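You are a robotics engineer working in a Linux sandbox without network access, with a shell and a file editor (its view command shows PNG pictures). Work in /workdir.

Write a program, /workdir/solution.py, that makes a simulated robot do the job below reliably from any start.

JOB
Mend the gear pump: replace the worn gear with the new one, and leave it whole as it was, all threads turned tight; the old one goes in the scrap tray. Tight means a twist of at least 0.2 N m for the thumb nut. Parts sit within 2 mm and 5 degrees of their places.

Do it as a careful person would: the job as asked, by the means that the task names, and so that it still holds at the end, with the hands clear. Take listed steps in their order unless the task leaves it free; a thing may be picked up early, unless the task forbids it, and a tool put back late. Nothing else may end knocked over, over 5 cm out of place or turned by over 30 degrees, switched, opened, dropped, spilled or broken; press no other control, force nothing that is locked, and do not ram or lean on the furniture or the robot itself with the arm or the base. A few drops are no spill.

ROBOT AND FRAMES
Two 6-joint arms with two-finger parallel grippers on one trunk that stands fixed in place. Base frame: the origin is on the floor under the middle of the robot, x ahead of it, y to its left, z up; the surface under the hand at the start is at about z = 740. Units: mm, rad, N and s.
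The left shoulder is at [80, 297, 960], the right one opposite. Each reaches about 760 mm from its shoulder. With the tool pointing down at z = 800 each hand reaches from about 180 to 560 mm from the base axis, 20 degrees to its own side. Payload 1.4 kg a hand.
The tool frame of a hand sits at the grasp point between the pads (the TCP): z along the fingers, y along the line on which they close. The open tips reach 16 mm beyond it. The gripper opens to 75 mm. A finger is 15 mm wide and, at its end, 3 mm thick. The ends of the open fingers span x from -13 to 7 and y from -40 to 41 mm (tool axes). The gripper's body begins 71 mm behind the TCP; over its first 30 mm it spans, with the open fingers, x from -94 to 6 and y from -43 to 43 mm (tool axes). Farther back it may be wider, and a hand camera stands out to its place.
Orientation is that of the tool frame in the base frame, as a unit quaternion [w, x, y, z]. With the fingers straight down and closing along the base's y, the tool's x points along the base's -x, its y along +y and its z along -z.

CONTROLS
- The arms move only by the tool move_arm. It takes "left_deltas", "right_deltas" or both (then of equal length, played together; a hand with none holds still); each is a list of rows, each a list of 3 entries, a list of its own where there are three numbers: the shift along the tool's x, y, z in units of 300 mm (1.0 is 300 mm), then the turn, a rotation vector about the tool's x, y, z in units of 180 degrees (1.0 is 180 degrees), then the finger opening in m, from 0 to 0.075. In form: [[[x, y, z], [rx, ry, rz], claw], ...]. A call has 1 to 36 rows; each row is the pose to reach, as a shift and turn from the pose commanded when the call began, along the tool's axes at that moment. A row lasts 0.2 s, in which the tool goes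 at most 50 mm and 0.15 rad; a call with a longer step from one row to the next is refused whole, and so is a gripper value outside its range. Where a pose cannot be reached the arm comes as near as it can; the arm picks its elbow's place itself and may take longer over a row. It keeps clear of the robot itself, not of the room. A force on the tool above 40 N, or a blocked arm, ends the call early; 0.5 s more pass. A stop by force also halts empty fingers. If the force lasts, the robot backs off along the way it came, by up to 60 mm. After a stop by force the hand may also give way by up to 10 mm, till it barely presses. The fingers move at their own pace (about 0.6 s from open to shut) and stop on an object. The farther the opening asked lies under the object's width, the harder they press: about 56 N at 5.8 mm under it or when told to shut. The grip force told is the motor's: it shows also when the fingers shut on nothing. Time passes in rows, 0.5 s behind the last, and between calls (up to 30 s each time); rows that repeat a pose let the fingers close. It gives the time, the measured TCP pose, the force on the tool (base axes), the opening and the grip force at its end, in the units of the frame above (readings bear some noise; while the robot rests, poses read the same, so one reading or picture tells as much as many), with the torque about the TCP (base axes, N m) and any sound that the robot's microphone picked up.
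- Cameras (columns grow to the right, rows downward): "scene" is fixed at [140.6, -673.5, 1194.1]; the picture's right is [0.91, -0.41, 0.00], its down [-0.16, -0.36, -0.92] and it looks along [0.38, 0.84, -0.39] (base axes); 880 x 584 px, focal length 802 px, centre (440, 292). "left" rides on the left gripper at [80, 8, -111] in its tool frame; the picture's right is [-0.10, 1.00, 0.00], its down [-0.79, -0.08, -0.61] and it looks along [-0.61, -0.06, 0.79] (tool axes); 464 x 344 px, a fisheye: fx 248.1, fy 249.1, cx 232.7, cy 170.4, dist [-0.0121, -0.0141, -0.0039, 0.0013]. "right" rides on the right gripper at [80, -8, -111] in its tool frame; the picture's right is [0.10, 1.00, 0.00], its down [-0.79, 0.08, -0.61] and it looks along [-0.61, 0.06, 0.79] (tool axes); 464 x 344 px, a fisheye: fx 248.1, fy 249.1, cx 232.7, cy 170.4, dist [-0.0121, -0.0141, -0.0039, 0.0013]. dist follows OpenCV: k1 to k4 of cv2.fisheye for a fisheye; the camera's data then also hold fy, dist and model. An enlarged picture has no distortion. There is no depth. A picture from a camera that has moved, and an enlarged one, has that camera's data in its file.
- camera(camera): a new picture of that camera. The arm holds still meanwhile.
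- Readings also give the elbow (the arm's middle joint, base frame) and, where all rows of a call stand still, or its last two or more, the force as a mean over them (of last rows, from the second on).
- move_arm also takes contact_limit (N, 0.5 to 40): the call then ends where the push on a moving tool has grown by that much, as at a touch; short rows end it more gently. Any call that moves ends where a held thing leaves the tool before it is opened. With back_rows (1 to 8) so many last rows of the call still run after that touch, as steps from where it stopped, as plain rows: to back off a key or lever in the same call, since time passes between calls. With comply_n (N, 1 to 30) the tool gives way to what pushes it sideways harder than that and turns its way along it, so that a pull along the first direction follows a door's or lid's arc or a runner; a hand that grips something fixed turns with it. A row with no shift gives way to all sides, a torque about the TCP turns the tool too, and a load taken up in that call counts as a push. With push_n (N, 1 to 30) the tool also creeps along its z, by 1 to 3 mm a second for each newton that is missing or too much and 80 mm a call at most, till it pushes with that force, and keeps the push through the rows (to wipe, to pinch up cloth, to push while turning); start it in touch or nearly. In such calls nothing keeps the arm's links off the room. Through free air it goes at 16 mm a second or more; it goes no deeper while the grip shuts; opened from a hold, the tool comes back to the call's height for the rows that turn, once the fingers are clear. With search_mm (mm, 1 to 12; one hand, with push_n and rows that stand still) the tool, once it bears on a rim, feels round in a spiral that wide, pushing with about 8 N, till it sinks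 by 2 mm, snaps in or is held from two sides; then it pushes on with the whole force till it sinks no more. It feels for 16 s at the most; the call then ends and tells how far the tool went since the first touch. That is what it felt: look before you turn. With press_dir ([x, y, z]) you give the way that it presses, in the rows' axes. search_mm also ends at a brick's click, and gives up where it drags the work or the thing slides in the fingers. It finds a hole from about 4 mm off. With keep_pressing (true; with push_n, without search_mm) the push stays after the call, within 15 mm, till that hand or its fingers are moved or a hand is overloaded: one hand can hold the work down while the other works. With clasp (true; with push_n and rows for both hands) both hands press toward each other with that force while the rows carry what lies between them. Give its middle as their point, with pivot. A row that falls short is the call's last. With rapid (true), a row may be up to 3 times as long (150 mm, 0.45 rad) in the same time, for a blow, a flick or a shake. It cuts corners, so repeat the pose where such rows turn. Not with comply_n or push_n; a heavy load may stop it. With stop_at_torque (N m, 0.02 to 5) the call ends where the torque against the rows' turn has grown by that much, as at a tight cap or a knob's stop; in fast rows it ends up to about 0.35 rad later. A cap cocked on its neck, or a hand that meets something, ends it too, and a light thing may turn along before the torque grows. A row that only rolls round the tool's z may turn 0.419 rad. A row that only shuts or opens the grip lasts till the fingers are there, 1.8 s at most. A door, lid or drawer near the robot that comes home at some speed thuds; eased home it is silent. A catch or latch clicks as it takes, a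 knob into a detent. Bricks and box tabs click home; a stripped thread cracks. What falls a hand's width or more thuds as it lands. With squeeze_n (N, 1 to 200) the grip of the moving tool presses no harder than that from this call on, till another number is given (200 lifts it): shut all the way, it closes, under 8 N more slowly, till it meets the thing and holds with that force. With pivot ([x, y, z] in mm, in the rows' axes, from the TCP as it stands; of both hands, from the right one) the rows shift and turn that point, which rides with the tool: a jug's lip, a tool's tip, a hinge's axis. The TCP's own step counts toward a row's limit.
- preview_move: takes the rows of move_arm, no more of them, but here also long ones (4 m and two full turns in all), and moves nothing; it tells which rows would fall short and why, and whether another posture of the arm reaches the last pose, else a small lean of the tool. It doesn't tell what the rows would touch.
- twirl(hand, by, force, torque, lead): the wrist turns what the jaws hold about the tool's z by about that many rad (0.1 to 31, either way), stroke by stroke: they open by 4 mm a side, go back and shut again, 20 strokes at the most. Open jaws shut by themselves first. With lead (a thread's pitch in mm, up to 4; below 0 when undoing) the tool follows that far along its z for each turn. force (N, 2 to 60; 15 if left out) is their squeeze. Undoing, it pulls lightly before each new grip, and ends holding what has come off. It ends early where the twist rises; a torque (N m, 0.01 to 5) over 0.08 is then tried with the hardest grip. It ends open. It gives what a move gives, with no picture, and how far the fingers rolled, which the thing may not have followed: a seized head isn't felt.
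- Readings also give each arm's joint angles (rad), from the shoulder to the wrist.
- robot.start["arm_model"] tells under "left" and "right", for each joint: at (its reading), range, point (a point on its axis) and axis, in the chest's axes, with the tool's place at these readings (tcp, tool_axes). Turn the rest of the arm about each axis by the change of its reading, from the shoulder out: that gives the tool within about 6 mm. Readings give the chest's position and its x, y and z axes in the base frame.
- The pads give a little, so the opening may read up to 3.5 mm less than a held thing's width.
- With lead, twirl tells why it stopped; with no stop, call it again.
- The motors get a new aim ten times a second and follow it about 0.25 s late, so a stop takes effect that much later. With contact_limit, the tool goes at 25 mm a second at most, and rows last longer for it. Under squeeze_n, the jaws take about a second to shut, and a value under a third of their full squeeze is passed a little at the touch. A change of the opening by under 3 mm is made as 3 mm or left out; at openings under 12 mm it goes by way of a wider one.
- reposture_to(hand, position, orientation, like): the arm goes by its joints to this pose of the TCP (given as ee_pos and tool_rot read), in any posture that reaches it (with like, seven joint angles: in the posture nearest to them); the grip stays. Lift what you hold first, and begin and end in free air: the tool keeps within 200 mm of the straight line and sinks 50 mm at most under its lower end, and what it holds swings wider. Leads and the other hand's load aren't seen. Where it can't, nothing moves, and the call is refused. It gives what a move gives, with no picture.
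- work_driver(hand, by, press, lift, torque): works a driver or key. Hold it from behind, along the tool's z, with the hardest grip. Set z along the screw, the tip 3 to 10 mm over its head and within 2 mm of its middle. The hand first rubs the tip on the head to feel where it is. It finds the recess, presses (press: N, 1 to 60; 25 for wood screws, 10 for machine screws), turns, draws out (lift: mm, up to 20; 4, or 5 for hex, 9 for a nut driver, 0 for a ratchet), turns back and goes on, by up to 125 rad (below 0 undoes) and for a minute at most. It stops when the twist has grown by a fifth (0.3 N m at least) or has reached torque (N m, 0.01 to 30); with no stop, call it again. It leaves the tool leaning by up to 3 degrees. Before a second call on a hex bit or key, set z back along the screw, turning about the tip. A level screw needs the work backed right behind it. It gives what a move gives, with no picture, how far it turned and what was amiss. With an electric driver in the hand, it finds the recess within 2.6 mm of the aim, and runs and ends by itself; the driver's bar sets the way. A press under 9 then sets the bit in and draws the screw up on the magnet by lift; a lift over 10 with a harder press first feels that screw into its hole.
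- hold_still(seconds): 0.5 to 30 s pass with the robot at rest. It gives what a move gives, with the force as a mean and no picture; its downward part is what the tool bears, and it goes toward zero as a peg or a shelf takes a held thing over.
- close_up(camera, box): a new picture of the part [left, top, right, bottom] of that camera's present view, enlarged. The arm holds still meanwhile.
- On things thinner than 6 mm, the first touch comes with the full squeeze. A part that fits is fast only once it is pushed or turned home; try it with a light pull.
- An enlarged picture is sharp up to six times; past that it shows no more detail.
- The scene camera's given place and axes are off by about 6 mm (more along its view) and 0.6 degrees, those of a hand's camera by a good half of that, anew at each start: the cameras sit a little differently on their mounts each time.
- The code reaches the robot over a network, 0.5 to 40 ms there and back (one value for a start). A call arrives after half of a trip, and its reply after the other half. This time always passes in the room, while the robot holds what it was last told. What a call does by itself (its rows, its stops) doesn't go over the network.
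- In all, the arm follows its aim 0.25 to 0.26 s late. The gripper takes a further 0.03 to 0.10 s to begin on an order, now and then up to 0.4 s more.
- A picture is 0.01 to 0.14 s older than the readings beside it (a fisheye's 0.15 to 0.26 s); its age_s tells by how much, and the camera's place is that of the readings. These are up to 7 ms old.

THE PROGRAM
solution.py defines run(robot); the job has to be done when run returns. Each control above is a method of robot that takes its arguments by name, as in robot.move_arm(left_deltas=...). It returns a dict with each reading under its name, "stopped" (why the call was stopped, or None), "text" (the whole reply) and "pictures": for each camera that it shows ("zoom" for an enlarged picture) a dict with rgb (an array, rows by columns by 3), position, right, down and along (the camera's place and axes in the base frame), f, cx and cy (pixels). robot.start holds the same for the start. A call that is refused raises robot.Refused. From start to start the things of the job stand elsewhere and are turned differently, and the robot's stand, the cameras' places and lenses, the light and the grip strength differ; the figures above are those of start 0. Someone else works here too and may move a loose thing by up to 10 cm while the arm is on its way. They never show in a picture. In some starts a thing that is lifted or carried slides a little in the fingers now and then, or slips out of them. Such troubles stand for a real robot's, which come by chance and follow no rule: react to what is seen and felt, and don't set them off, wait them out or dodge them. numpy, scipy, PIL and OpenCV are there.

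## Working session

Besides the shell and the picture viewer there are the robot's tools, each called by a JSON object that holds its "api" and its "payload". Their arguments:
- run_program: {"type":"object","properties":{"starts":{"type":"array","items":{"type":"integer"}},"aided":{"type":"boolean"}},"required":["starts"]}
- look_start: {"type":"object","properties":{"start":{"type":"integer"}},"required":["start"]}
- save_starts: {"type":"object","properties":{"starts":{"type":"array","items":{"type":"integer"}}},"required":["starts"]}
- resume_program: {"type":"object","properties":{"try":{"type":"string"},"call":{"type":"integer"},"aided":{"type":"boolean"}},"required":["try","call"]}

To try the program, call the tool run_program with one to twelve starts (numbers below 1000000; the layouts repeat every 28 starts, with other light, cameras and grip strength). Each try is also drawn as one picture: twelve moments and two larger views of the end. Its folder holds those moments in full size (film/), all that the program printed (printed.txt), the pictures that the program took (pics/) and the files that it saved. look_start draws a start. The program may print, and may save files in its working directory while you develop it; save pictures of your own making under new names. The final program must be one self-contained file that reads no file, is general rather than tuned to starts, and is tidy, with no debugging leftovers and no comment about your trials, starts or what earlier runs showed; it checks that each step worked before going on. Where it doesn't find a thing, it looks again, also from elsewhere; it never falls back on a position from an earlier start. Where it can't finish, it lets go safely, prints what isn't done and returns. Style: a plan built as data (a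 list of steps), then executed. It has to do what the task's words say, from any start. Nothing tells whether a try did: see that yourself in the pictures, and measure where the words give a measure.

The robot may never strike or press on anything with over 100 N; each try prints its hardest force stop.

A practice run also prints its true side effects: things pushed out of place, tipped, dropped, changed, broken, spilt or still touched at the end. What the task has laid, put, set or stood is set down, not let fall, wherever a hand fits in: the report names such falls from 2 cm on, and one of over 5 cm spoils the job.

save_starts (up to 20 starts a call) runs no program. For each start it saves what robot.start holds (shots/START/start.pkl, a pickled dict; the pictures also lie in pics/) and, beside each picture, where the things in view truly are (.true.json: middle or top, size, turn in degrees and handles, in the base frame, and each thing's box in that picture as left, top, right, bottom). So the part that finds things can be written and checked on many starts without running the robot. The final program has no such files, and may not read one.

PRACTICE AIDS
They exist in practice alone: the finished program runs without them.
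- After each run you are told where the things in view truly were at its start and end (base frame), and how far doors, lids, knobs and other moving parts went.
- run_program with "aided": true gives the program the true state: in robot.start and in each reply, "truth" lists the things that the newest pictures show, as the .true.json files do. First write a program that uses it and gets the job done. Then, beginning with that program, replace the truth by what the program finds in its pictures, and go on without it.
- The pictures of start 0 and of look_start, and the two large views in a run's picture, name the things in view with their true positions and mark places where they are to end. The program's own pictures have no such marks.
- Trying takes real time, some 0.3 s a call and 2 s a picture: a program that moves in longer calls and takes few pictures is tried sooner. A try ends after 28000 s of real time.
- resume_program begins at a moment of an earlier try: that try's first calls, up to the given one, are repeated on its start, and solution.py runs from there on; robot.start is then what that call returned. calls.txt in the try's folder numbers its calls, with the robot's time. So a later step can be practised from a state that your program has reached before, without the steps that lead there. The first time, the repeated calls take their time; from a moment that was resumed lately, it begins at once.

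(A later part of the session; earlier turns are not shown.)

```bash
cd /workdir/dev; cat arm.py
```

```text
# ---------------------------------------------------------------- arms

class Trouble(Exception):
    """Something did not go as planned."""


def tool_pose(point, yaw, pitch=0.0, depth=0.0):
    """The tool pointing down at a point, depth beyond its TCP, with the wrist tipped by pitch to its camera's side."""
    axes = turn([0, 0, yaw]) @ turn([0, -pitch, 0]) @ np.diag([-1.0, 1.0, -1.0])
    return pose(point - depth * axes[:, 2], axes)


def difference(to, since):
    return np.r_[to[:3, 3] - since[:3, 3], turn_vector(to[:3, :3] @ since[:3, :3].T)]


def displaced(frame, change):
    return pose(frame[:3, 3] + change[:3], turn(change[3:]) @ frame[:3, :3])


def nearest_on(way, frame):
    """The pose on a way of poses that is nearest to frame."""
    weights, poses = np.array([1, 1, 1, 60, 60, 60]) ** 2, []
    for start, end in zip(way, way[1:]):
        step = difference(end, start)
        share = (difference(frame, start) * weights) @ step / ((step * weights) @ step + 1e-9)
        poses.append(displaced(start, np.clip(share, 0, 1) * step))
    return min(poses, key=lambda item: difference(frame, item) ** 2 @ weights)


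class Arm:
    """One arm. Its motors' readings are off from the true pose; sights of a landmark correct them.

    The error has lasting offsets and a passing play, each of the six joints and of the place, and
    three entries for the landmark's own place and yaw. The joints are springs: the command leads the
    goal by as much as the effort (a force at the held thing) asks for, and by a trim against friction.
    """

    OFFSETS = np.r_[np.radians([0.7, 1.0, 1.2, 2.5, 2.0, 4.0]), 4.0, 4.0, 5.0]
    PLAY = np.r_[np.radians([0.15, 0.1, 0.15, 0.4, 0.3, 0.3]), 0.5, 0.5, 0.5]
    STIFFNESS = np.array([80, 80, 80, 40, 10, 10]) * 1e3

    def __init__(self, robot, side):
        self.robot, self.side = robot, side
        self.sign = 1 if side == "left" else -1
        self.base = np.array([60.0, 300.0 * self.sign, robot.start["chest position"][2]])
        right, along = unit([-0.098 * self.sign, 0.9952, 0]), unit([-0.6093, -0.06 * self.sign, 0.7907])
        self.mount = pose([80.5, 8 * self.sign, -110.5], np.c_[right, np.cross(along, right), along])
        self.lens = robot.start["pictures"][side]
        self.take_readings(robot.start)
        self.command = self.goal = self.read
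        self.opening = min(self.width, 75.0)
        self.trim, self.effort, self.lever = np.zeros(6), np.zeros(3), np.zeros(3)
        self.held = self.held_width = self.hold = self.landmark = None
        self.table_colours = []
        self.parked = self.hold_seen = False
        self.error = np.zeros(21)
        self.doubt = np.diag(np.r_[self.OFFSETS, self.PLAY, 0, 0, 0] ** 2)
        self.last_sight = self.read
        self.learn(self.sensitivity(self.read, self.read[:3, 3]), np.zeros(6), np.diag([6.0, 6, 6, 9, 9, 9]) ** 2)

    def take_readings(self, reply):
        w, *xyz = reply[self.side + "_tool_rot"]
        self.read = pose(reply[self.side + "_ee_pos"], Rotation.from_quat([*xyz, w]).as_matrix())
        self.force = np.array(reply[self.side + "_force"], float)
        self.torque = np.array(reply[self.side + "_torque"], float)
        self.width = float(reply[self.side + "_gripper_width"])
        self.joints = list(reply[self.side + "_joint angles"])

    def links(self, read):
        """Axes and points of the joints at a pose, and how far (mm) that pose lies within the arm's limits."""
        x, _, z = read[:3, :3].T
        wrist = read[:3, 3] - 44 * x - 166.4 * z
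        out = unit((wrist - self.base) * [1, 1, 0])
        across = cross(UP, out)
        swing = unit(cross(z, across))
        pitch = wrist - 74 * cross(across, swing)
        shoulder = self.base + 20 * out
        span = np.linalg.norm(pitch - shoulder)
        slope = np.arctan2((pitch - shoulder) @ UP, (pitch - shoulder) @ out)
        slope += np.arccos(np.clip((264 ** 2 + span ** 2 - 252.3 ** 2) / (2 * 264 * span), -1, 1))
        elbow = shoulder + 264 * (np.cos(slope) * out + np.sin(slope) * UP)
        bend = np.arctan2(cross(pitch - elbow, wrist - pitch) @ across, (pitch - elbow) @ (wrist - pitch)) - 0.24
        roll = np.arctan2(cross(x, -swing) @ z, -x @ swing)
        slack = min(516.3 - span, span - 150, (1.536 - abs(bend)) * 150, (2.059 - abs(roll)) * 100)
        axes, points = [UP, across, across, across, swing, z], [self.base, shoulder, elbow, pitch, wrist, wrist]
        return np.array(axes), np.array(points), slack

    def sensitivity(self, read, point):
        axes, points, _ = self.links(read)
        slopes = np.hstack([np.vstack([np.cross(axes, point - points).T, axes.T]), np.eye(6, 3)])
        return np.hstack([slopes, slopes, np.zeros((6, 3))])

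    def true_for(self, read):
        return displaced(read, self.sensitivity(read, read[:3, 3]) @ self.error)

    def read_for(self, true):
        read = true
        for _ in range(3):
            read = displaced(true, -self.sensitivity(read, read[:3, 3]) @ self.error)
        return read

    @property
    def tool(self):
        return self.true_for(self.read)

    @property
    def aim(self):
        return self.true_for(self.goal)

    @property
    def table_colour(self):
        return np.median(self.table_colours, 0)

    def slack(self, true):
        return self.links(self.read_for(true))[2]

    def bearing(self, point):
        return np.arctan2(point[1] - self.base[1], point[0] - self.base[0])

    def heading(self, frame):
        """The hand's yaw, counted within the range of its wrist."""
        middle = self.bearing(frame[:3, 3])
        return middle + wrap(np.arctan2(-frame[0, 1], frame[1, 1]) - middle)

    def within_reach(self, true, margin=5):
        inward = unit((self.base - true[:3, 3]) * [1, 1, 0])
        tries = (shifted(true, inward * step) for step in range(0, 300, 6))
        return next((item for item in tries if self.slack(item) > margin), true)

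    def learn(self, slopes, miss, noise):
        moved = difference(self.read, self.last_sight)
        kept = np.exp(-(np.linalg.norm(moved[:3]) + 200 * np.linalg.norm(moved[3:])) / 400 - 0.15)
        fade = np.r_[np.ones(9), np.full(9, kept), np.ones(3)]
        self.doubt = self.doubt * np.outer(fade, fade) + np.diag(np.r_[np.zeros(9), self.PLAY ** 2, 0, 0, 0] * (1 - fade ** 2))
        miss = miss + slopes @ (self.error * (1 - fade))
        gain = self.doubt @ slopes.T @ np.linalg.inv(slopes @ self.doubt @ slopes.T + noise)
        self.error = self.error * fade + gain @ miss
        self.doubt = self.doubt - gain @ slopes @ self.doubt
        self.last_sight = self.read

    def set_landmark(self, frame):
        self.landmark = upright([*frame[:2, 3], TABLE], yaw_of(frame))
        self.doubt[18:, :] = self.doubt[:, 18:] = 0
        self.doubt[18:, 18:] = np.diag([40.0, 40.0, 0.3]) ** 2

    def anchor(self, fit):
        """Corrects the arm, and the landmark's place, from a fit of the landmark."""
        point = apply(fit.frame, fit.centre)
        miss = np.r_[apply(self.landmark, fit.centre) - point, difference(self.landmark, fit.frame)[3:]]
        noise = np.linalg.inv(fit.information + np.eye(6) * 1e-3) + np.diag(np.r_[0.1, 0.1, 0.15, [0.002] * 3] ** 2)
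        slopes = self.sensitivity(self.read, point)
        slopes[[0, 1, 5], [18, 19, 20]] = -1
        self.learn(slopes, miss, noise)
        x, y, yaw = self.error[18:]
        self.landmark = nudged(self.landmark, np.array([x, y, 0, 0, 0, yaw]), fit.centre)
        self.error[18:] = 0

    def command_for(self, goal):
        slopes = self.sensitivity(goal, goal[:3, 3])[:, :6]
        wrench = np.r_[self.effort, cross(goal[:3, :3] @ self.lever, self.effort)]
        return displaced(goal, self.trim + slopes @ (slopes.T @ wrench / self.STIFFNESS))

    def send(self, commands, opening=None, **options):
        """Plays poses of the motors, one a row; returns why they were cut short, if they were."""
        self.opening = self.opening if opening is None else float(np.clip(opening, 0, 75))
        poses = [self.command]
        for command in commands:
            start, step = poses[-1], difference(command, poses[-1])
            count = int(max(np.linalg.norm(step[:3]) / 48, np.linalg.norm(step[3:]) / 0.148)) + 1
            poses += [displaced(start, step * (k + 1) / count) for k in range(count)]
        for first in range(1, len(poses), 36):
            way = poses[first - 1:first + 36]
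            steps = [inverse(way[0]) @ command for command in way[1:]]
            rows = [[list(step[:3, 3] / 300), list(turn_vector(step[:3, :3]) / np.pi), self.opening / 1000] for step in steps]
            reply = self.robot.move_arm(**{self.side + "_deltas": rows}, **options)
            self.take_readings(reply)
            self.command = way[-1]
            if reply["stopped"] or "approached as far as" in reply["text"] or "ound" in reply["text"]: log('   STOP', self.side, short(reply)[:400])  #DEV
            if reply["stopped"] or "approached as far as" in reply["text"]:
                self.command = self.goal = self.read
                if "the commanded pose is now the measured one" not in reply["text"]:
                    self.take_up_command(nearest_on(way, self.read))
                if reply["stopped"] and "torque grew" not in reply["stopped"]:
                    self.pause(1)
                    raise Trouble(f"the {self.side} arm {reply['stopped']}")
                self.check_hold()
                return reply["stopped"] or "out of reach"
        self.check_hold()
        return None

    def take_up_command(self, guess):
        """After rows that fell short it isn't told what the motors now aim at: this gives them a known aim nearby."""
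        inward = unit((self.base - self.read[:3, 3]) * [1, 1, 0])
        for command in (shifted(self.read, inward * step) for step in (0, 3, 10)):
            x, y, z, w = Rotation.from_matrix(command[:3, :3]).as_quat()
            with contextlib.suppress(self.robot.Refused):
                self.take_readings(self.robot.reposture_to(
                    hand=self.side, position=list(command[:3, 3]), orientation=[w, x, y, z], like=self.joints))
                self.command = self.goal = command
                return
        log('   RESYNC REFUSED')  #DEV
        self.command = guess

    def check_hold(self):
        if self.held and self.width < self.held_width - 5:
            thing, self.held = self.held, None
            log('   SLIP', thing.name, 'at', (self.tool @ self.hold)[:3, 3], 'since', round(_R[0].t - getattr(self, 't0', 0), 1), 'from', thing.frame[:3, 3], 'call', _R[0].n)  #DEV
            thing.frame, thing.lost, thing.astray = self.tool @ self.hold, True, True
            self.relax()
            raise Trouble(f"the {thing.name} slipped out of the fingers")

    def way(self, start, end, pace=30, depth=0, swing=0.14):
        """True poses, a row apart, that take the point at depth along a straight line."""
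        points = [apply(frame, [0, 0, depth]) for frame in (start, end)]
        yaws = [self.heading(frame) for frame in (start, end)]
        tips = [turn([0, 0, -yaw]) @ frame[:3, :3] for yaw, frame in zip(yaws, (start, end))]
        tipping = turn_vector(tips[1] @ tips[0].T)
        angle = np.hypot(yaws[1] - yaws[0], np.linalg.norm(tipping))
        count = int(np.ceil(max(np.linalg.norm(points[1] - points[0]) / pace, angle / swing, 1e-3)))
        poses = []
        for share in np.arange(1, count + 1) / count:
            axes = turn([0, 0, yaws[0] + share * (yaws[1] - yaws[0])]) @ turn(share * tipping) @ tips[0]
            poses.append(pose(points[0] + share * (points[1] - points[0]) - depth * axes[:, 2], axes))
        return poses

    def move(self, *targets, opening=None, pace=30, depth=0, swing=0.14, **options):
        poses = [self.aim]
        for target in targets:
            poses += self.way(poses[-1], target, pace, depth, swing)
        commands = [self.command_for(self.read_for(frame)) for frame in poses[1:]]
        self.goal = self.read_for(poses[-1])
        return self.send(commands + commands[-1:], opening, **options)

    def settle(self, *targets, within=1.5, height=2.0, tries=5, **options):
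        """Moves through free air and works off what sag and friction leave of the way."""
        stopped = self.move(*targets, **options)
        for count in range(tries + 1):
            miss = difference(self.goal, self.read)
            near = max(np.linalg.norm(miss[:2]), np.linalg.norm(miss[3:]) * 50) < within and abs(miss[2]) < height
            if stopped or near or count == tries:
                break
            self.trim = self.trim + 0.7 * miss
            self.trim /= max(1, np.linalg.norm(self.trim[:3]) / 22, np.linalg.norm(self.trim[3:]) / 0.08)
            stopped = self.send([self.command_for(self.goal)])
        log('    settle', count, near, dd(miss), 'trim', dd(self.trim))  #DEV
        return stopped

    def exert(self, *efforts):
        """Changes the force that the hand exerts, a row for each value, without changing its goal."""
        commands = []
        for self.effort in np.array(efforts, float):
            commands.append(self.command_for(self.goal))
        return self.send(commands)

    def relax(self):
        """Takes the place where the hand has got to for its goal, so that it doesn't jump when it lets go."""
        self.goal = self.read
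        self.exert(np.zeros(3))

    def pause(self, seconds=0.5):
        self.take_readings(self.robot.hold_still(seconds=seconds))
        self.check_hold()

    def grip(self, opening):
        return self.send([self.command_for(self.goal)], opening)

    def wide_view(self):
        return View(self.robot.camera(camera=self.side)["pictures"][self.side], self.tool @ self.mount)

    def close_view(self, points, margin):
        """An enlarged picture of some points in the room, with a margin (mm) about them."""
        place = self.tool @ self.mount
        lens = View(self.lens, place)
        pixels, border = lens.project(points), margin * lens.scale(points.mean(0))
        size = np.array(lens.rgb.shape[1::-1])
        low = np.clip(pixels.min(0) - border, 0, size - 40)
        high = np.clip(pixels.max(0) + border, low + 40, size)
        return View(self.robot.close_up(camera=self.side, box=[*map(int, low), *map(int, high)])["pictures"]["zoom"], place)

    def fingers(self):
        return [(shape, self.tool @ place) for shape, place in fingers(self.width)]

    def calibrate(self):
        """Finds how the camera sits on its mount from the open fingertips; tells if both were seen well."""
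        view = self.close_view(apply(self.tool, OPEN_TIPS.points), 14)
        guesses = [pose([0, 0, depth]) for depth in range(-16, 17, 4)]
        fit = search([view.seen_from(self.mount)], [(OPEN_TIPS, pose())], guesses, 18, [6, 6, 6, 0.2, 0.2, 0.2], step=1, tries=14)
        if fit.score > 0.75:
            self.mount = inverse(fit.frame) @ self.mount
        log('calibrate', self.side, round(fit.score, 2), self.mount[:3, 3])  #DEV
        return fit.score > 0.75
```

```bash
cd /workdir/dev; cat job.py
```

```text
# ---------------------------------------------------------------- seeing and carrying

Way = namedtuple("Way", "cost yaw pitch grip goal")
NO_WAY = Way(np.inf, 0, 0, None, None)
EASY_PITCH = np.radians(15)
VANTAGES = [(320, 120), (290, 320), (400, -30), (420, 200), (270, -100), (270, 450), (420, -200), (420, 380)]
LOOKOUTS = [((-50, 0, 150), 0, 15), ((-20, 70, 150), -1.3, 10), ((-20, -70, 150), 1.3, 10), ((60, 0, 180), 0, -5)]
TIPPING, SLOPE = 108, 1.9
COARSE, FINE = (4, 2.5, 1.5, 1, 0.6, 0.35), (2, 1.2, 0.6, 0.35)


class Bench:
    """What is known of the things on the table, and the skills of finding, taking and placing them."""

    def __init__(self, robot):
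        self.left, self.right = Arm(robot, "left"), Arm(robot, "right")
        self.pump, self.holder, self.tray = Thing("pump"), Thing("gear holder"), Thing("scrap tray")
        self.new_gear, self.worn_gear, self.sound_gear = Thing("new gear"), Thing("worn gear"), Thing("sound gear")
        self.plate, self.cover = Thing("wear plate", pose([0, 0, PLATE_SEAT])), Thing("cover", pose([0, 0, COVER_SEAT]))
        self.nuts = [Thing("thumb nut", pose([x, y, NUT_SEAT])) for x, y in STUDS]
        self.things = [self.pump, self.holder, self.tray, self.new_gear, self.worn_gear, self.sound_gear,
                       self.plate, self.cover, *self.nuts]
        self.bare_votes, self.clutter = np.zeros((2, *CELLS.shape[:2]))
        self.update_pump()

    def update_pump(self):
        seated = [thing for thing in self.things if thing.seat is not None]
        self.pump.parts = [(HOUSING, pose())] + [(thing.shape, thing.seat) for thing in seated]
        if self.pump.frame is not None:
            for thing in seated:
                thing.frame, thing.lost = self.pump.frame @ thing.seat, False

    def standing(self, *but):
        """The things that rest at known places."""
        return [thing for thing in self.things if thing.frame is not None and not thing.lost
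                and thing not in (self.left.held, self.right.held, *but)]

    def blockers(self, arm, thing):
        """What may hide a thing from the arm's camera."""
        others = [other for other in self.standing(thing) if not (thing is self.pump and other.seat is not None)]
        held = [(arm.held.shape, arm.tool @ arm.hold)] if arm.held else []
        return arm.fingers() + held + [(other.shape, other.frame) for other in others]

    def sight(self, arm, reach=10, view=None):
        """Corrects the arm from a close picture of its landmark; returns the picture if that worked."""
        mark = self.pump if arm is self.left else self.tray
        if view is None:
            arm.pause()
            view = arm.close_view(mark.cloud(arm.landmark), reach)
        guesses = [arm.landmark @ upright((0, 0, 0), yaw) for yaw in ((-0.08, 0, 0.08) if reach > 20 else (0,))]
        fit = search([view], mark.parts, guesses, reach, (8, 8, 8, 4, 4, 4), self.blockers(arm, mark), 2,
                     widths=COARSE if reach > 10 else FINE)
        before = arm.tool; shot('sight', view, mark.parts, fit, self.blockers(arm, mark))  #DEV
        if fit.score < 0.4 or fit.count < 80:
            log(f'  sight FAILED {fit.score:.2f} {fit.count}')  #DEV
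            return self.sight(arm, 25, view) if reach < 25 else None
        arm.anchor(fit)
        log(f'  sight {fit.score:.2f} {fit.count} corr', dd(difference(arm.tool, before)))  #DEV
        mark.frame = arm.landmark
        self.update_pump()
        return view.seen_from(arm.tool @ arm.mount)

    def recognise(self, arm, thing, guesses, reach):
        """Takes a close picture around the guessed frames; if it shows the thing, notes where."""
        view = arm.close_view(np.vstack([thing.cloud(guess) for guess in guesses]), reach + 4)
        blockers = self.blockers(arm, thing)
        tilt = 4 if arm.landmark is None else 1.5
        spread = (10, 10, 3, 8, 8, 10) if tilt_of(guesses[-1]) > 15 else (10, 10, 2 * tilt, tilt, tilt, 8)
        fit = search([view], thing.parts, guesses, reach, spread, blockers, max(1.5, reach / 14),
                     min(4 + len(guesses) // 8, 14), (2.5, 1.2, 0.6, 0.35) if thing.round else COARSE)
        whole = len(visible_edges(view, thing.parts, fit.frame, ())[0])
        found = (fit.score > (0.48 if thing.round or thing.lost else 0.4) and fit.count > max(50, 0.55 * whole)
                 and self.is_likely(arm, thing, fit.frame, [view], blockers))
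        shot(thing.name, view, thing.parts, fit, blockers)  #DEV
        log(f'  look {thing.name} {found} {fit.score:.2f} {fit.count}/{whole} at', fit.frame[:3, 3], f'tilt {tilt_of(fit.frame):.0f} yaw {np.degrees(yaw_of(fit.frame)):.0f}')  #DEV
        if found:
            if thing.frame is not None and not thing.round and abs(wrap(yaw_of(fit.frame) - yaw_of(thing.frame))) > np.pi / 2:
                fit.frame = fit.frame @ upright((0, 0, 0), np.pi)
            thing.frame, thing.lost = fit.frame, False
        return found

    def is_likely(self, arm, thing, frame, views, blockers):
        """Whether a loose part, fitted with this frame, has the right colour and stands where no other part does."""
        if not thing.kind.weight:
            return True
        centre = apply(frame, thing.shape.centre)
        taken = any(np.linalg.norm(apply(other.frame, other.shape.centre) - centre) < 12
                    for other in self.standing(thing) if other.round)
        log(f'    colour {colour_share(views, arm.table_colour, thing, frame, blockers):.2f} taken {taken}')  #DEV
        return not taken and colour_share(views, arm.table_colour, thing, frame, blockers) > 0.5

    def look(self, arm, thing, reach=14):
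        """Looks closely at a thing where it is thought to be."""
        if thing.seat is not None:
            return self.sight(arm) is not None
        if thing.astray:
            pump_seen = self.sight(arm) is not None
            return self.recognise(arm, thing, [thing.frame], 6) or (pump_seen and not thing.round)
        arm.pause()
        point = [*apply(thing.frame, thing.shape.centre)[:2], TABLE]
        return self.recognise(arm, thing, [thing.frame], reach) or self.recognise(arm, thing, list(thing.poses(point)), 25)

    def scan(self, arm, vantage, wanted):
        """Looks over the table from a high place, notes where it is bare, and looks for the lost things."""
        self.travel(arm, arm.within_reach(tool_pose([*vantage, TABLE + 240], 0, np.radians(10))), 75)
        arm.pause()
        view = arm.wide_view()
        hand = hand_clouds(arm.tool, arm.width)
        hidden = hand + [thing.cloud(thing.frame) for thing in self.standing()]
        table = table_colour(view, hidden)
        arm.table_colours.append(table)
        if arm.landmark is not None:
            tint = from_above(view, tints(view, table, hidden), 0)
            self.bare_votes += (tint[..., 3] > 0.9) * np.where(looks_bare(tint), 1, -0.7)
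        for thing in wanted:
            if thing.lost:
                tint = tints(view, table, hand + [other.cloud(other.frame) for other in self.standing(self.tray)])
                for point in likely_places(view, tint, thing.kind, (self.clutter < 45) & (self.room_to_roll() > -20)):
                    if self.recognise(arm, thing, list(thing.poses(point)), 20 + thing.shape.radius / 5):
                        break

    def find(self, arm, thing):
        """Looks for a thing from one place after another, first near where it was last seen, then with the other arm."""
        def scans(by, vantages):
            return [functools.partial(self.scan, by, vantage, [thing]) for vantage in vantages]

        other = self.left if arm is self.right else self.right
        looks, later = (scans(by, [(x, y * by.sign) for x, y in VANTAGES]) for by in (arm, other))
        if thing.frame is not None:
            last, pump = apply(thing.frame, thing.shape.centre), self.pump.frame[:3, 3]
            near = scans(arm, [last[:2] + off for off in ((-70, 0), (-110, 110), (-110, -110), (30, 0))])
            at_pump, at_last = (functools.partial(self.find_fallen, thing, point) for point in (pump, last))
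            if thing.kind.weight == 0:
                looks = near + looks
            elif thing.astray and np.linalg.norm((last - pump)[:2]) < 110:
                looks = [at_pump] + near + looks
            else:
                looks = near + [at_last] + looks + [at_pump]
        thing.lost, thing.astray = True, False
        for look in looks + later:
            look()
            if not thing.lost:
                self.clutter = np.minimum(self.clutter, SLOPE * np.maximum(self.room_beside([thing]) - 15, 0))
                return
        raise Trouble(f"the {thing.name} was not found")

    def find_fallen(self, thing, about):
        """Looks from several sides for a thing that may lie on or against something else."""
        about, views, heeded = np.array([*about[:2], TABLE]), [], []
        arm = self.left if about[1] > -60 else self.right
        if not arm.table_colours:
            self.scan(arm, about[:2] - [70, 0], [])
        for off, yaw, pitch in LOOKOUTS:
            self.travel(arm, arm.within_reach(tool_pose(about + off, yaw, np.radians(pitch))), 75)
            if arm.landmark is not None:
                self.sight(arm)
            views.insert(0, arm.close_view(box_points(about - [55, 80, 0], about + [55, 80, 70], (2, 2, 2)), 20 + thing.shape.radius))
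            heeded.insert(0, self.unexplained(arm, views[0], thing))
        blockers = [(other.shape, other.frame) for other in self.standing()]
        fit = self.fit_fallen(thing, about, views, heeded, blockers)
        log(f'  fallen {thing.name} {fit.score:.2f} {fit.count} at', apply(fit.frame, thing.shape.centre), f'tilt {tilt_of(fit.frame):.0f}'); [shot(f'fallen{k}', v, thing.parts, fit, self.blockers(arm, thing)[2:]) for k, v in enumerate(views)]  #DEV
        if fit.score > (0.33 if thing.round else 0.27) and self.is_likely(arm, thing, fit.frame, views, blockers):
            thing.frame, thing.lost, thing.astray = fit.frame, False, True

    def unexplained(self, arm, view, thing):
        """A view in which only those edges count that may be the lost thing's."""
        tint = tints(view, arm.table_colour, hand_clouds(arm.tool, arm.width))
        weights = np.ones(tint.shape[:2]) if thing.kind.tint is GREY else ndimage.maximum_filter(colour_match(tint, thing.kind), 9)
        pixels = np.stack(np.meshgrid(np.arange(tint.shape[1]), np.arange(tint.shape[0])), -1)
        cells = (view.at_height(pixels, TABLE) - CELLS[0, 0])[..., :2] / CELL
        weights *= ndimage.map_coordinates(ndimage.maximum_filter(self.clutter, 9), cells.T, order=0, mode="nearest").T == 0
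        points, tangents = visible_edges(view, [(other.shape, other.frame) for other in self.standing()], pose(), ())
        for start, end in zip(*(np.int32(view.project(points + way * tangents)) for way in (-1.7, 1.7))):
            cv2.line(weights, start, end, 0.15, 3)
        return view.heeding(cv2.GaussianBlur(np.float32(weights * tint[..., 3]), (0, 0), 1.5))

    def may_rest(self, thing, frame, shifts):
        """At which shifts of frame the thing is close by another thing, and not inside it or the table."""
        rim = thing.cloud(frame) + shifts[:, None]
        core = (rim + apply(frame, thing.shape.centre) + shifts[:, None]) / 2
        inside, near = np.zeros(core.shape[:2], bool), np.zeros(len(shifts), bool)
        for other in self.standing(thing):
            if np.linalg.norm(other.frame[:3, 3] - frame[:3, 3]) < other.shape.radius + 120:
                back = inverse(other.frame)
                inside |= other.shape.contains(apply(back, core))
                gaps = other.shape.distance(apply(back, rim.reshape(-1, 3))).reshape(len(shifts), -1)
                near |= gaps.min(1) < (50 if thing.round else 20)
        return near & (rim[..., 2].min(1) > TABLE - 8) & (inside.mean(1) < 0.3)

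    def fit_fallen(self, thing, about, views, heeded, blockers):
        """The best fit in any posture: places found in the first view are followed along its rays in the others."""
        centre, step = thing.shape.centre, 3 if thing.round else 5
        guesses = [pose(about + 45 * UP - axes @ centre, axes) for axes in thing.tumbles()]
        starts = [item for guess in guesses for item in best_shifts(heeded[0], thing.parts, guess, 120, (), step, 80)]
        placed = []
        for _, frame in sorted(starts, key=lambda item: -item[0])[:400]:
            shifts = np.outer(np.arange(-48, 49, 3), unit(apply(frame, centre) - views[0].eye))
            scores = sum(shift_scores(view, thing.parts, frame, shifts, (), step, 80) for view in heeded)
            scores *= self.may_rest(thing, frame, shifts)
            placed.append((scores.max(), shifted(frame, shifts[scores.argmax()])))
        frames = [frame for _, frame in sorted(placed, key=lambda item: -item[0])[:16]]
        if thing.shape is GEAR:
            frames += [frame @ pose([0, 0, 42], turn([np.pi, 0, 0])) for frame in frames]
        fits = [align(views, thing.parts, frame, frame, (8, 8, 8, 10, 10, 10), blockers, COARSE) for frame in frames]
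        fits = [fit for fit in fits if self.may_rest(thing, fit.frame, np.zeros((1, 3)))[0]]
        return max(fits, key=lambda fit: fit.score, default=Fit(guesses[0]))

    def check_grip(self, arm, view=None):
        """Measures how the held thing sits in the fingers."""
        thing = arm.held
        if view is None:
            arm.pause()
            view = arm.close_view(thing.cloud(arm.tool @ arm.hold), 10)
        view, blockers = view.seen_from(arm.mount), fingers(arm.width)
        point = arm.hold[:3, :3].T @ (arm.lever - arm.hold[:3, 3])
        for tips, slides in (((0,), (0, 4)), (range(-30, 31, 6), (0, 5, 10))):
            guesses = [nudged(arm.hold, np.r_[0, 0, slide, 0, np.radians(tip), 0], point) for tip in tips for slide in slides]
            if thing.kind.shape is GEAR:
                guesses = [guess @ upright((0, 0, 0), yaw) for guess in guesses for yaw in np.radians([-10, 0, 10])]
            fit = search([view], thing.parts, guesses, 4 + len(tips) // 2, (3, 1.5, 3, 2, 5, 4), blockers, 1, 3 + len(tips) // 2, FINE)
            shot('held', view, thing.parts, fit, blockers)  #DEV
            log(f'  held {thing.name} {fit.score:.2f} {fit.count} moved', dd(difference(fit.frame, arm.hold)), f'tilt {tilt_of(arm.tool @ fit.frame):.1f} w {arm.width:.1f}')  #DEV
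            if fit.score > 0.5:
                change = difference(fit.frame, arm.hold)
                slight = np.linalg.norm(change[:3]) + 30 * np.linalg.norm(change[3:]) < 2.5
                arm.hold = displaced(arm.hold, change / 2) if slight and arm.hold_seen else fit.frame
                arm.hold_seen = True
                return

    def clearance(self, tool, opening, arm=None):
        """The least gap from the hand, with what the arm holds, to the table and the things on it."""
        own = hand_points(opening)
        points, margins = apply(tool, own), 0.07 * (16 - own[:, 2])
        if arm and arm.held:
            cloud = arm.held.cloud(tool @ arm.hold)
            points, margins = np.vstack([points, cloud]), np.r_[margins, np.zeros(len(cloud))]
        heights = ndimage.map_coordinates(self.clutter, ((points - CELLS[0, 0])[:, :2] / CELL).T, order=1, mode="nearest")
        gaps = points[:, 2] - TABLE - heights
        for thing in self.standing():
            if np.linalg.norm(thing.frame[:3, 3] - tool[:3, 3]) < thing.shape.radius + 200:
                gaps = np.minimum(gaps, thing.shape.distance(apply(inverse(thing.frame), points)))
        return (gaps - margins).min()

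    def room_beside(self, things):
        """How far each cell of the table lies from these things."""
        room = np.full(CELLS.shape[:2], np.inf)
        for thing in things:
            middle = apply(thing.frame, thing.shape.centre)
            local = apply(inverse(upright(middle, yaw_of(thing.frame))), CELLS)[..., :2]
            half = thing.shape.radius * 0.8 if thing.round else thing.shape.box[1, :2] + 20 * (thing is self.pump)
            room = np.minimum(room, np.linalg.norm(np.maximum(np.abs(local) - half, 0), axis=-1))
        return room

    def room_to_roll(self):
        """How far each cell lies from the table's front edge."""
        rows = np.mean(self.bare_votes > 0, 1)
        return CELLS[..., 0] - CELLS[np.argmax(rows > rows.max() / 2), 0, 0]

    def note_clutter(self):
        """Takes all else that stands beside and behind the pump for a steep hill, to be kept clear of."""
        other = (self.bare_votes < 0) & (self.room_beside(self.standing()) > 20) & (CELLS[..., 0] > self.pump.frame[0, 3])
        other = cv2.morphologyEx(other.astype(np.uint8), cv2.MORPH_CLOSE, np.ones((7, 7), np.uint8))
        self.clutter = np.minimum(SLOPE * CELL * np.maximum(ndimage.distance_transform_edt(other) - 2, 0), 200)

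    def park(self, arm):
        if not arm.parked:
            self.travel(arm, tool_pose([270, 380 * arm.sign, TABLE + 240], 0, EASY_PITCH), 75)
            arm.parked = True

    def travel(self, arm, target, opening=None):
        """Goes to target over what lies on the way; a held thing is carried no higher than it has to be."""
        other = self.right if arm is self.left else self.left
        if target[1, 3] * arm.sign < 370:
            self.park(other)
        arm.parked, start = False, arm.aim
        width, gap = opening or arm.width, 14 if arm.held else 24
        way = [start, *arm.way(start, target, 20)]
        heights = np.array([frame[2, 3] for frame in way])
        levels = np.full(len(way), heights.min()) if arm.held else heights.copy()
        for index, frame in enumerate(way):
            while levels[index] < TABLE + 240:
                lack = gap - self.clearance(raised(frame, levels[index] - heights[index]), width, arm)
                if lack <= 0:
                    break
                levels[index] += max(lack, 3)
        apart = np.abs(np.subtract.outer(range(len(way)), range(len(way))))
        levels[[0, -1]] = np.maximum(levels, heights)[[0, -1]]
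        levels = (levels - (24 if arm.held else 6) * np.maximum(apart - 1, 0)).max(1)
        way = [arm.within_reach(raised(frame, rise), 2) for frame, rise in zip(way, levels - heights)]
        if levels[0] > heights[0] + 1:
            arm.move(way[0], pace=12)
        arm.move(*way[1:], target, opening=opening, pace=32)

    def strain(self, arm, thing, tool, hover):
        """How awkward it is to have the hand at a thing in this pose; infinite if it can't be had."""
        slack = min(arm.slack(tool), arm.slack(raised(tool, hover))) - 2 * thing.kind.weight
        gap = self.clearance(tool, thing.opening()) if slack > 1 else -1
        if gap < 0:
            return np.inf
        pitch = -np.arcsin(np.clip(tool[2, 0], -1, 1))
        sideways = arm.heading(tool) - arm.bearing(tool[:3, 3])
        return 12 / slack + 2 / (gap + 1) + 0.2 * sideways ** 2 + 3 * (pitch - np.radians(10)) ** 2

    def grasps(self, arm, thing, pitches=range(-35, 50, 5)):
        """The ways in which the arm can take a thing by the best grip that there is room for, the easiest first."""
        for thing.grip in thing.grips():
            found = {}
            for pitch in np.radians(pitches):
                for yaw in np.radians(range(0, 360, 15)):
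                    tool = thing.grasp(yaw, pitch)
                    key = (round(arm.heading(tool), 3), pitch)
                    if key not in found:
                        found[key] = Way(self.strain(arm, thing, tool, 35), *key, thing.grip, None)
            if any(way.cost < np.inf for way in found.values()):
                return sorted(way for way in found.values() if way.cost < np.inf)
        return []

    def best_goal(self, arm, thing, hold, place, frame):
        """The easiest pose of the tool that has the thing, held so, at its place."""
        best, back = (np.inf, None), inverse(hold)
        for spin in np.radians(range(0, 360, 15 if place.period < np.pi else 360)):
            goal = place.frame_for(thing, upright((0, 0, 0), spin) @ frame) @ back
            best = min(best, (self.strain(arm, thing, goal, place.hover), goal), key=lambda item: item[0])
        return best

    def best_way(self, arm, thing, place, grasps):
        best, tried = NO_WAY, set()
        was_lost, thing.lost = thing.lost, True
        for way in grasps:
            key = way.pitch if thing.round and tilt_of(thing.frame) < 15 else way
            if way.cost < best.cost and key not in tried:
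                tried.add(key)
                thing.grip = way.grip
                hold = inverse(thing.grasp(way.yaw, way.pitch)) @ thing.frame
                cost, goal = self.best_goal(arm, thing, hold, place, thing.frame)
                if way.cost + cost < best.cost:
                    best = way._replace(cost=way.cost + cost, goal=goal)
        thing.lost = was_lost
        return best

    def free_spots(self, thing, arms, count=4):
        """Bare places with room for a thing, in easy reach of the arms and near the pump."""
        room = ndimage.distance_transform_edt(np.pad(self.bare_votes > 0, 1))[1:-1, 1:-1] * CELL
        room = np.minimum(room, self.room_beside(self.standing(thing)))
        need = thing.shape.radius + (30 if thing.shape is GEAR else 18)
        near = self.pump.frame[:3, 3] + [-70, 150 if arms == {self.left} else -150, 0]
        cost = np.linalg.norm(CELLS - near, axis=-1) + 12 * np.maximum(need - room, 0)
        for arm in arms:
            cost += 3 * np.maximum(np.abs(np.linalg.norm((CELLS - arm.base)[..., :2], axis=-1) - 360) - 60, 0)
        if thing.round:
            cost += 1.5 * np.maximum(130 - self.room_to_roll(), 0)
        cost[room < need - 16] = np.inf
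        spots = []
        while len(spots) < count and cost.min() < np.inf:
            spots.append(CELLS.reshape(-1, 3)[cost.argmin()])
            cost[np.linalg.norm(CELLS - spots[-1], axis=-1) < 50] = np.inf
        return spots

    def take(self, arm, thing, way):
        """Closes the hand on a thing after a look from just above it, and takes over its weight."""
        thing.grip = way.grip
        opening = thing.opening()
        roomy = self.clearance(thing.grasp(way.yaw, way.pitch, 20), 75) > 4
        self.travel(arm, thing.grasp(way.yaw, way.pitch, 40), 75 if roomy else opening)
        for rise in (20, 0):
            before = thing.frame
            if not self.look(arm, thing, 26 if rise else 10):
                thing.lost = thing.seat is None
                raise Trouble(f"the {thing.name} was not seen where it had been")
            moved = np.linalg.norm(apply(thing.frame, thing.shape.centre) - apply(before, thing.shape.centre))
            if moved > (35 if rise else 12) or thing.frame[:3, 2] @ before[:3, 2] < 0.9:
                raise Trouble(f"the {thing.name} has moved")
            if not rise:
                arm.settle(thing.grasp(way.yaw, way.pitch, 18), opening=opening, within=2.5, height=4)
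            arm.settle(thing.grasp(way.yaw, way.pitch, rise), pace=8, within=1.2 if not rise else 3, height=1 if not rise else 4)
        self.close_on(arm, thing)
        self.lift(arm)

    def close_on(self, arm, thing):
        height, width = thing.grip.height, thing.grip.width
        arm.grip(0)
        log(f'  closed on {thing.name} w {arm.width:.1f} F', arm.force, arm.torque)  #DEV
        if not width - 4 < arm.width < width + 3:
            arm.grip(thing.opening())
            raise Trouble(f"the fingers missed the {thing.name}")
        hold = inverse(arm.tool) @ thing.frame
        arm.lever = apply(hold, [0, 0, height]) * [1, 0, 1]
        arm.hold = shifted(hold, arm.lever - apply(hold, [0, 0, height]))
        arm.held, arm.held_width, arm.hold_seen = thing, arm.width, False

    def lift(self, arm):
        """Raises the held thing clear of its seat or of the table."""
        thing, start = arm.held, arm.tool
        arm.t0 = _R[0].t  #DEV
        arm.goal = arm.read
        arm.exert(*np.outer([0.5, 1], thing.kind.weight * UP))
        arm.move(raised(start, 16), pace=4)
        log('  lifted', dd(difference(arm.tool, start)), arm.force)  #DEV
        if arm.tool[2, 3] < start[2, 3] + 3:
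            self.let_go(arm)
            raise Trouble(f"the {thing.name} did not come up")
        arm.settle(raised(start, 12 + (thing.kind.entry + 4 if thing.seat is not None or thing.astray else 8)), pace=4, within=3, height=4)
        thing.seat, thing.astray = None, False
        self.update_pump()

    def let_go(self, arm):
        thing = arm.held
        arm.relax()
        thing.frame, arm.held = arm.tool @ arm.hold, None
        arm.grip(arm.width + thing.grip.play)
        self.update_pump()

    def goal_at(self, arm, place, rough):
        return place.frame_for(arm.held, rough @ arm.hold) @ inverse(arm.hold)

    def set_down(self, arm, spot, rough):
        """Lowers the held thing till the top bears it, and lets go."""
        thing = arm.held
        self.travel(arm, raised(self.goal_at(arm, spot, rough), 22))
        self.check_grip(arm)
        goal = self.goal_at(arm, spot, rough)
        arm.settle(raised(goal, 7), within=2.5, pace=8)
        arm.move(goal, pace=3)
        arm.exert(*np.outer(np.linspace(thing.kind.weight, -1.2, 4)[1:], UP))
        log('  down', dd(difference(arm.tool, goal)), arm.force)  #DEV
        if arm.tool[2, 3] > goal[2, 3] + 12:
            self.bare_votes[np.linalg.norm((CELLS - spot.point)[..., :2], axis=-1) < thing.shape.radius] = -1
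            arm.exert(thing.kind.weight * UP)
            raise Trouble(f"something lies where the {thing.name} was to go")
        self.let_go(arm)
        thing.frame = spot.frame_for(thing, thing.frame)

    def put_aside(self, arm):
        thing = arm.held
        for point in self.free_spots(thing, {arm}, 8):
            spot = Spot(point, min(thing.kind.rests, key=lambda rest: abs(rest - tilt_of(arm.tool @ arm.hold))))
            cost, goal = self.best_goal(arm, thing, arm.hold, spot, arm.tool @ arm.hold)
            if cost < 5:
                return self.set_down(arm, spot, goal)
        raise Trouble(f"there is no free place for the {thing.name}")

    def make_ready(self, arm):
        """Before the right arm works it takes its bearings from the tray, which may have been moved."""
        if arm is self.right and arm.parked:
            self.find(arm, self.tray)
            arm.set_landmark(self.tray.frame)
            for off, yaw in (((-90, 50, 170), -0.5), ((-70, -40, 150), 0.5)):
                self.sight(arm, 14)
                self.travel(arm, arm.within_reach(tool_pose(self.tray.frame[:3, 3] + off, yaw, EASY_PITCH)), 75)
            if self.sight(arm, 14) is None:
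                raise Trouble("the scrap tray was not seen well")

    def pass_on(self, thing, arm):
        """Moves a thing to a free place within the arm's reach, as near upright as one grasp allows; tells if it could."""
        tilt, options = tilt_of(thing.frame), []
        rests = [rest for rest in thing.kind.rests if rest < tilt + 10] + [TIPPING] * int(tilt > 150)
        for carrier in (self.left, self.right) if thing.seat is None else (self.left,):
            grasps = self.grasps(carrier, thing)
            for point in self.free_spots(thing, {carrier, arm}) if grasps else []:
                for spot in (Spot(point, rest) for rest in rests):
                    way = self.best_way(carrier, thing, spot, grasps)
                    options.append((way.cost + spot.tilt / 8 + 3 * (carrier is not arm), carrier, spot, way))
        cost, carrier, spot, way = min(options, key=lambda option: option[0], default=(np.inf, 0, 0, 0))
        if cost == np.inf:
            return False
        log(f'  relay {thing.name} by {carrier.side} to', spot.point, spot.tilt, f'cost {way.cost:.2f}', np.degrees([way.yaw, way.pitch]), tuple(way.grip)[1:], 'goal pitch', -np.degrees(np.arcsin(way.goal[2, 0])).round())  #DEV
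        self.make_ready(carrier)
        self.take(carrier, thing, way)
        self.set_down(carrier, spot, way.goal)
        self.travel(carrier, carrier.within_reach(tool_pose(spot.point + 110 * UP, carrier.bearing(spot.point), EASY_PITCH)), 75)
        if not self.look(carrier, thing):
            self.find(carrier, thing)
        return True

    def bring_near(self, arm, thing, place, pitches=range(-35, 50, 5)):
        """Sets a thing upright and passes it on by way of the table, till the arm can take it to place."""
        for count in range(7):
            way = self.best_way(arm, thing, place, self.grasps(arm, thing, pitches)) if tilt_of(thing.frame) < 15 else NO_WAY
            log(f'  direct {thing.name} cost {way.cost:.2f}', np.degrees([way.yaw, way.pitch]))  #DEV
            if way.cost < 3 + 2 * count or not self.pass_on(thing, arm):
                break
        else:
            way = NO_WAY
        if way is NO_WAY:
            raise Trouble(f"neither arm can bring the {thing.name} to its place")
        return way
```

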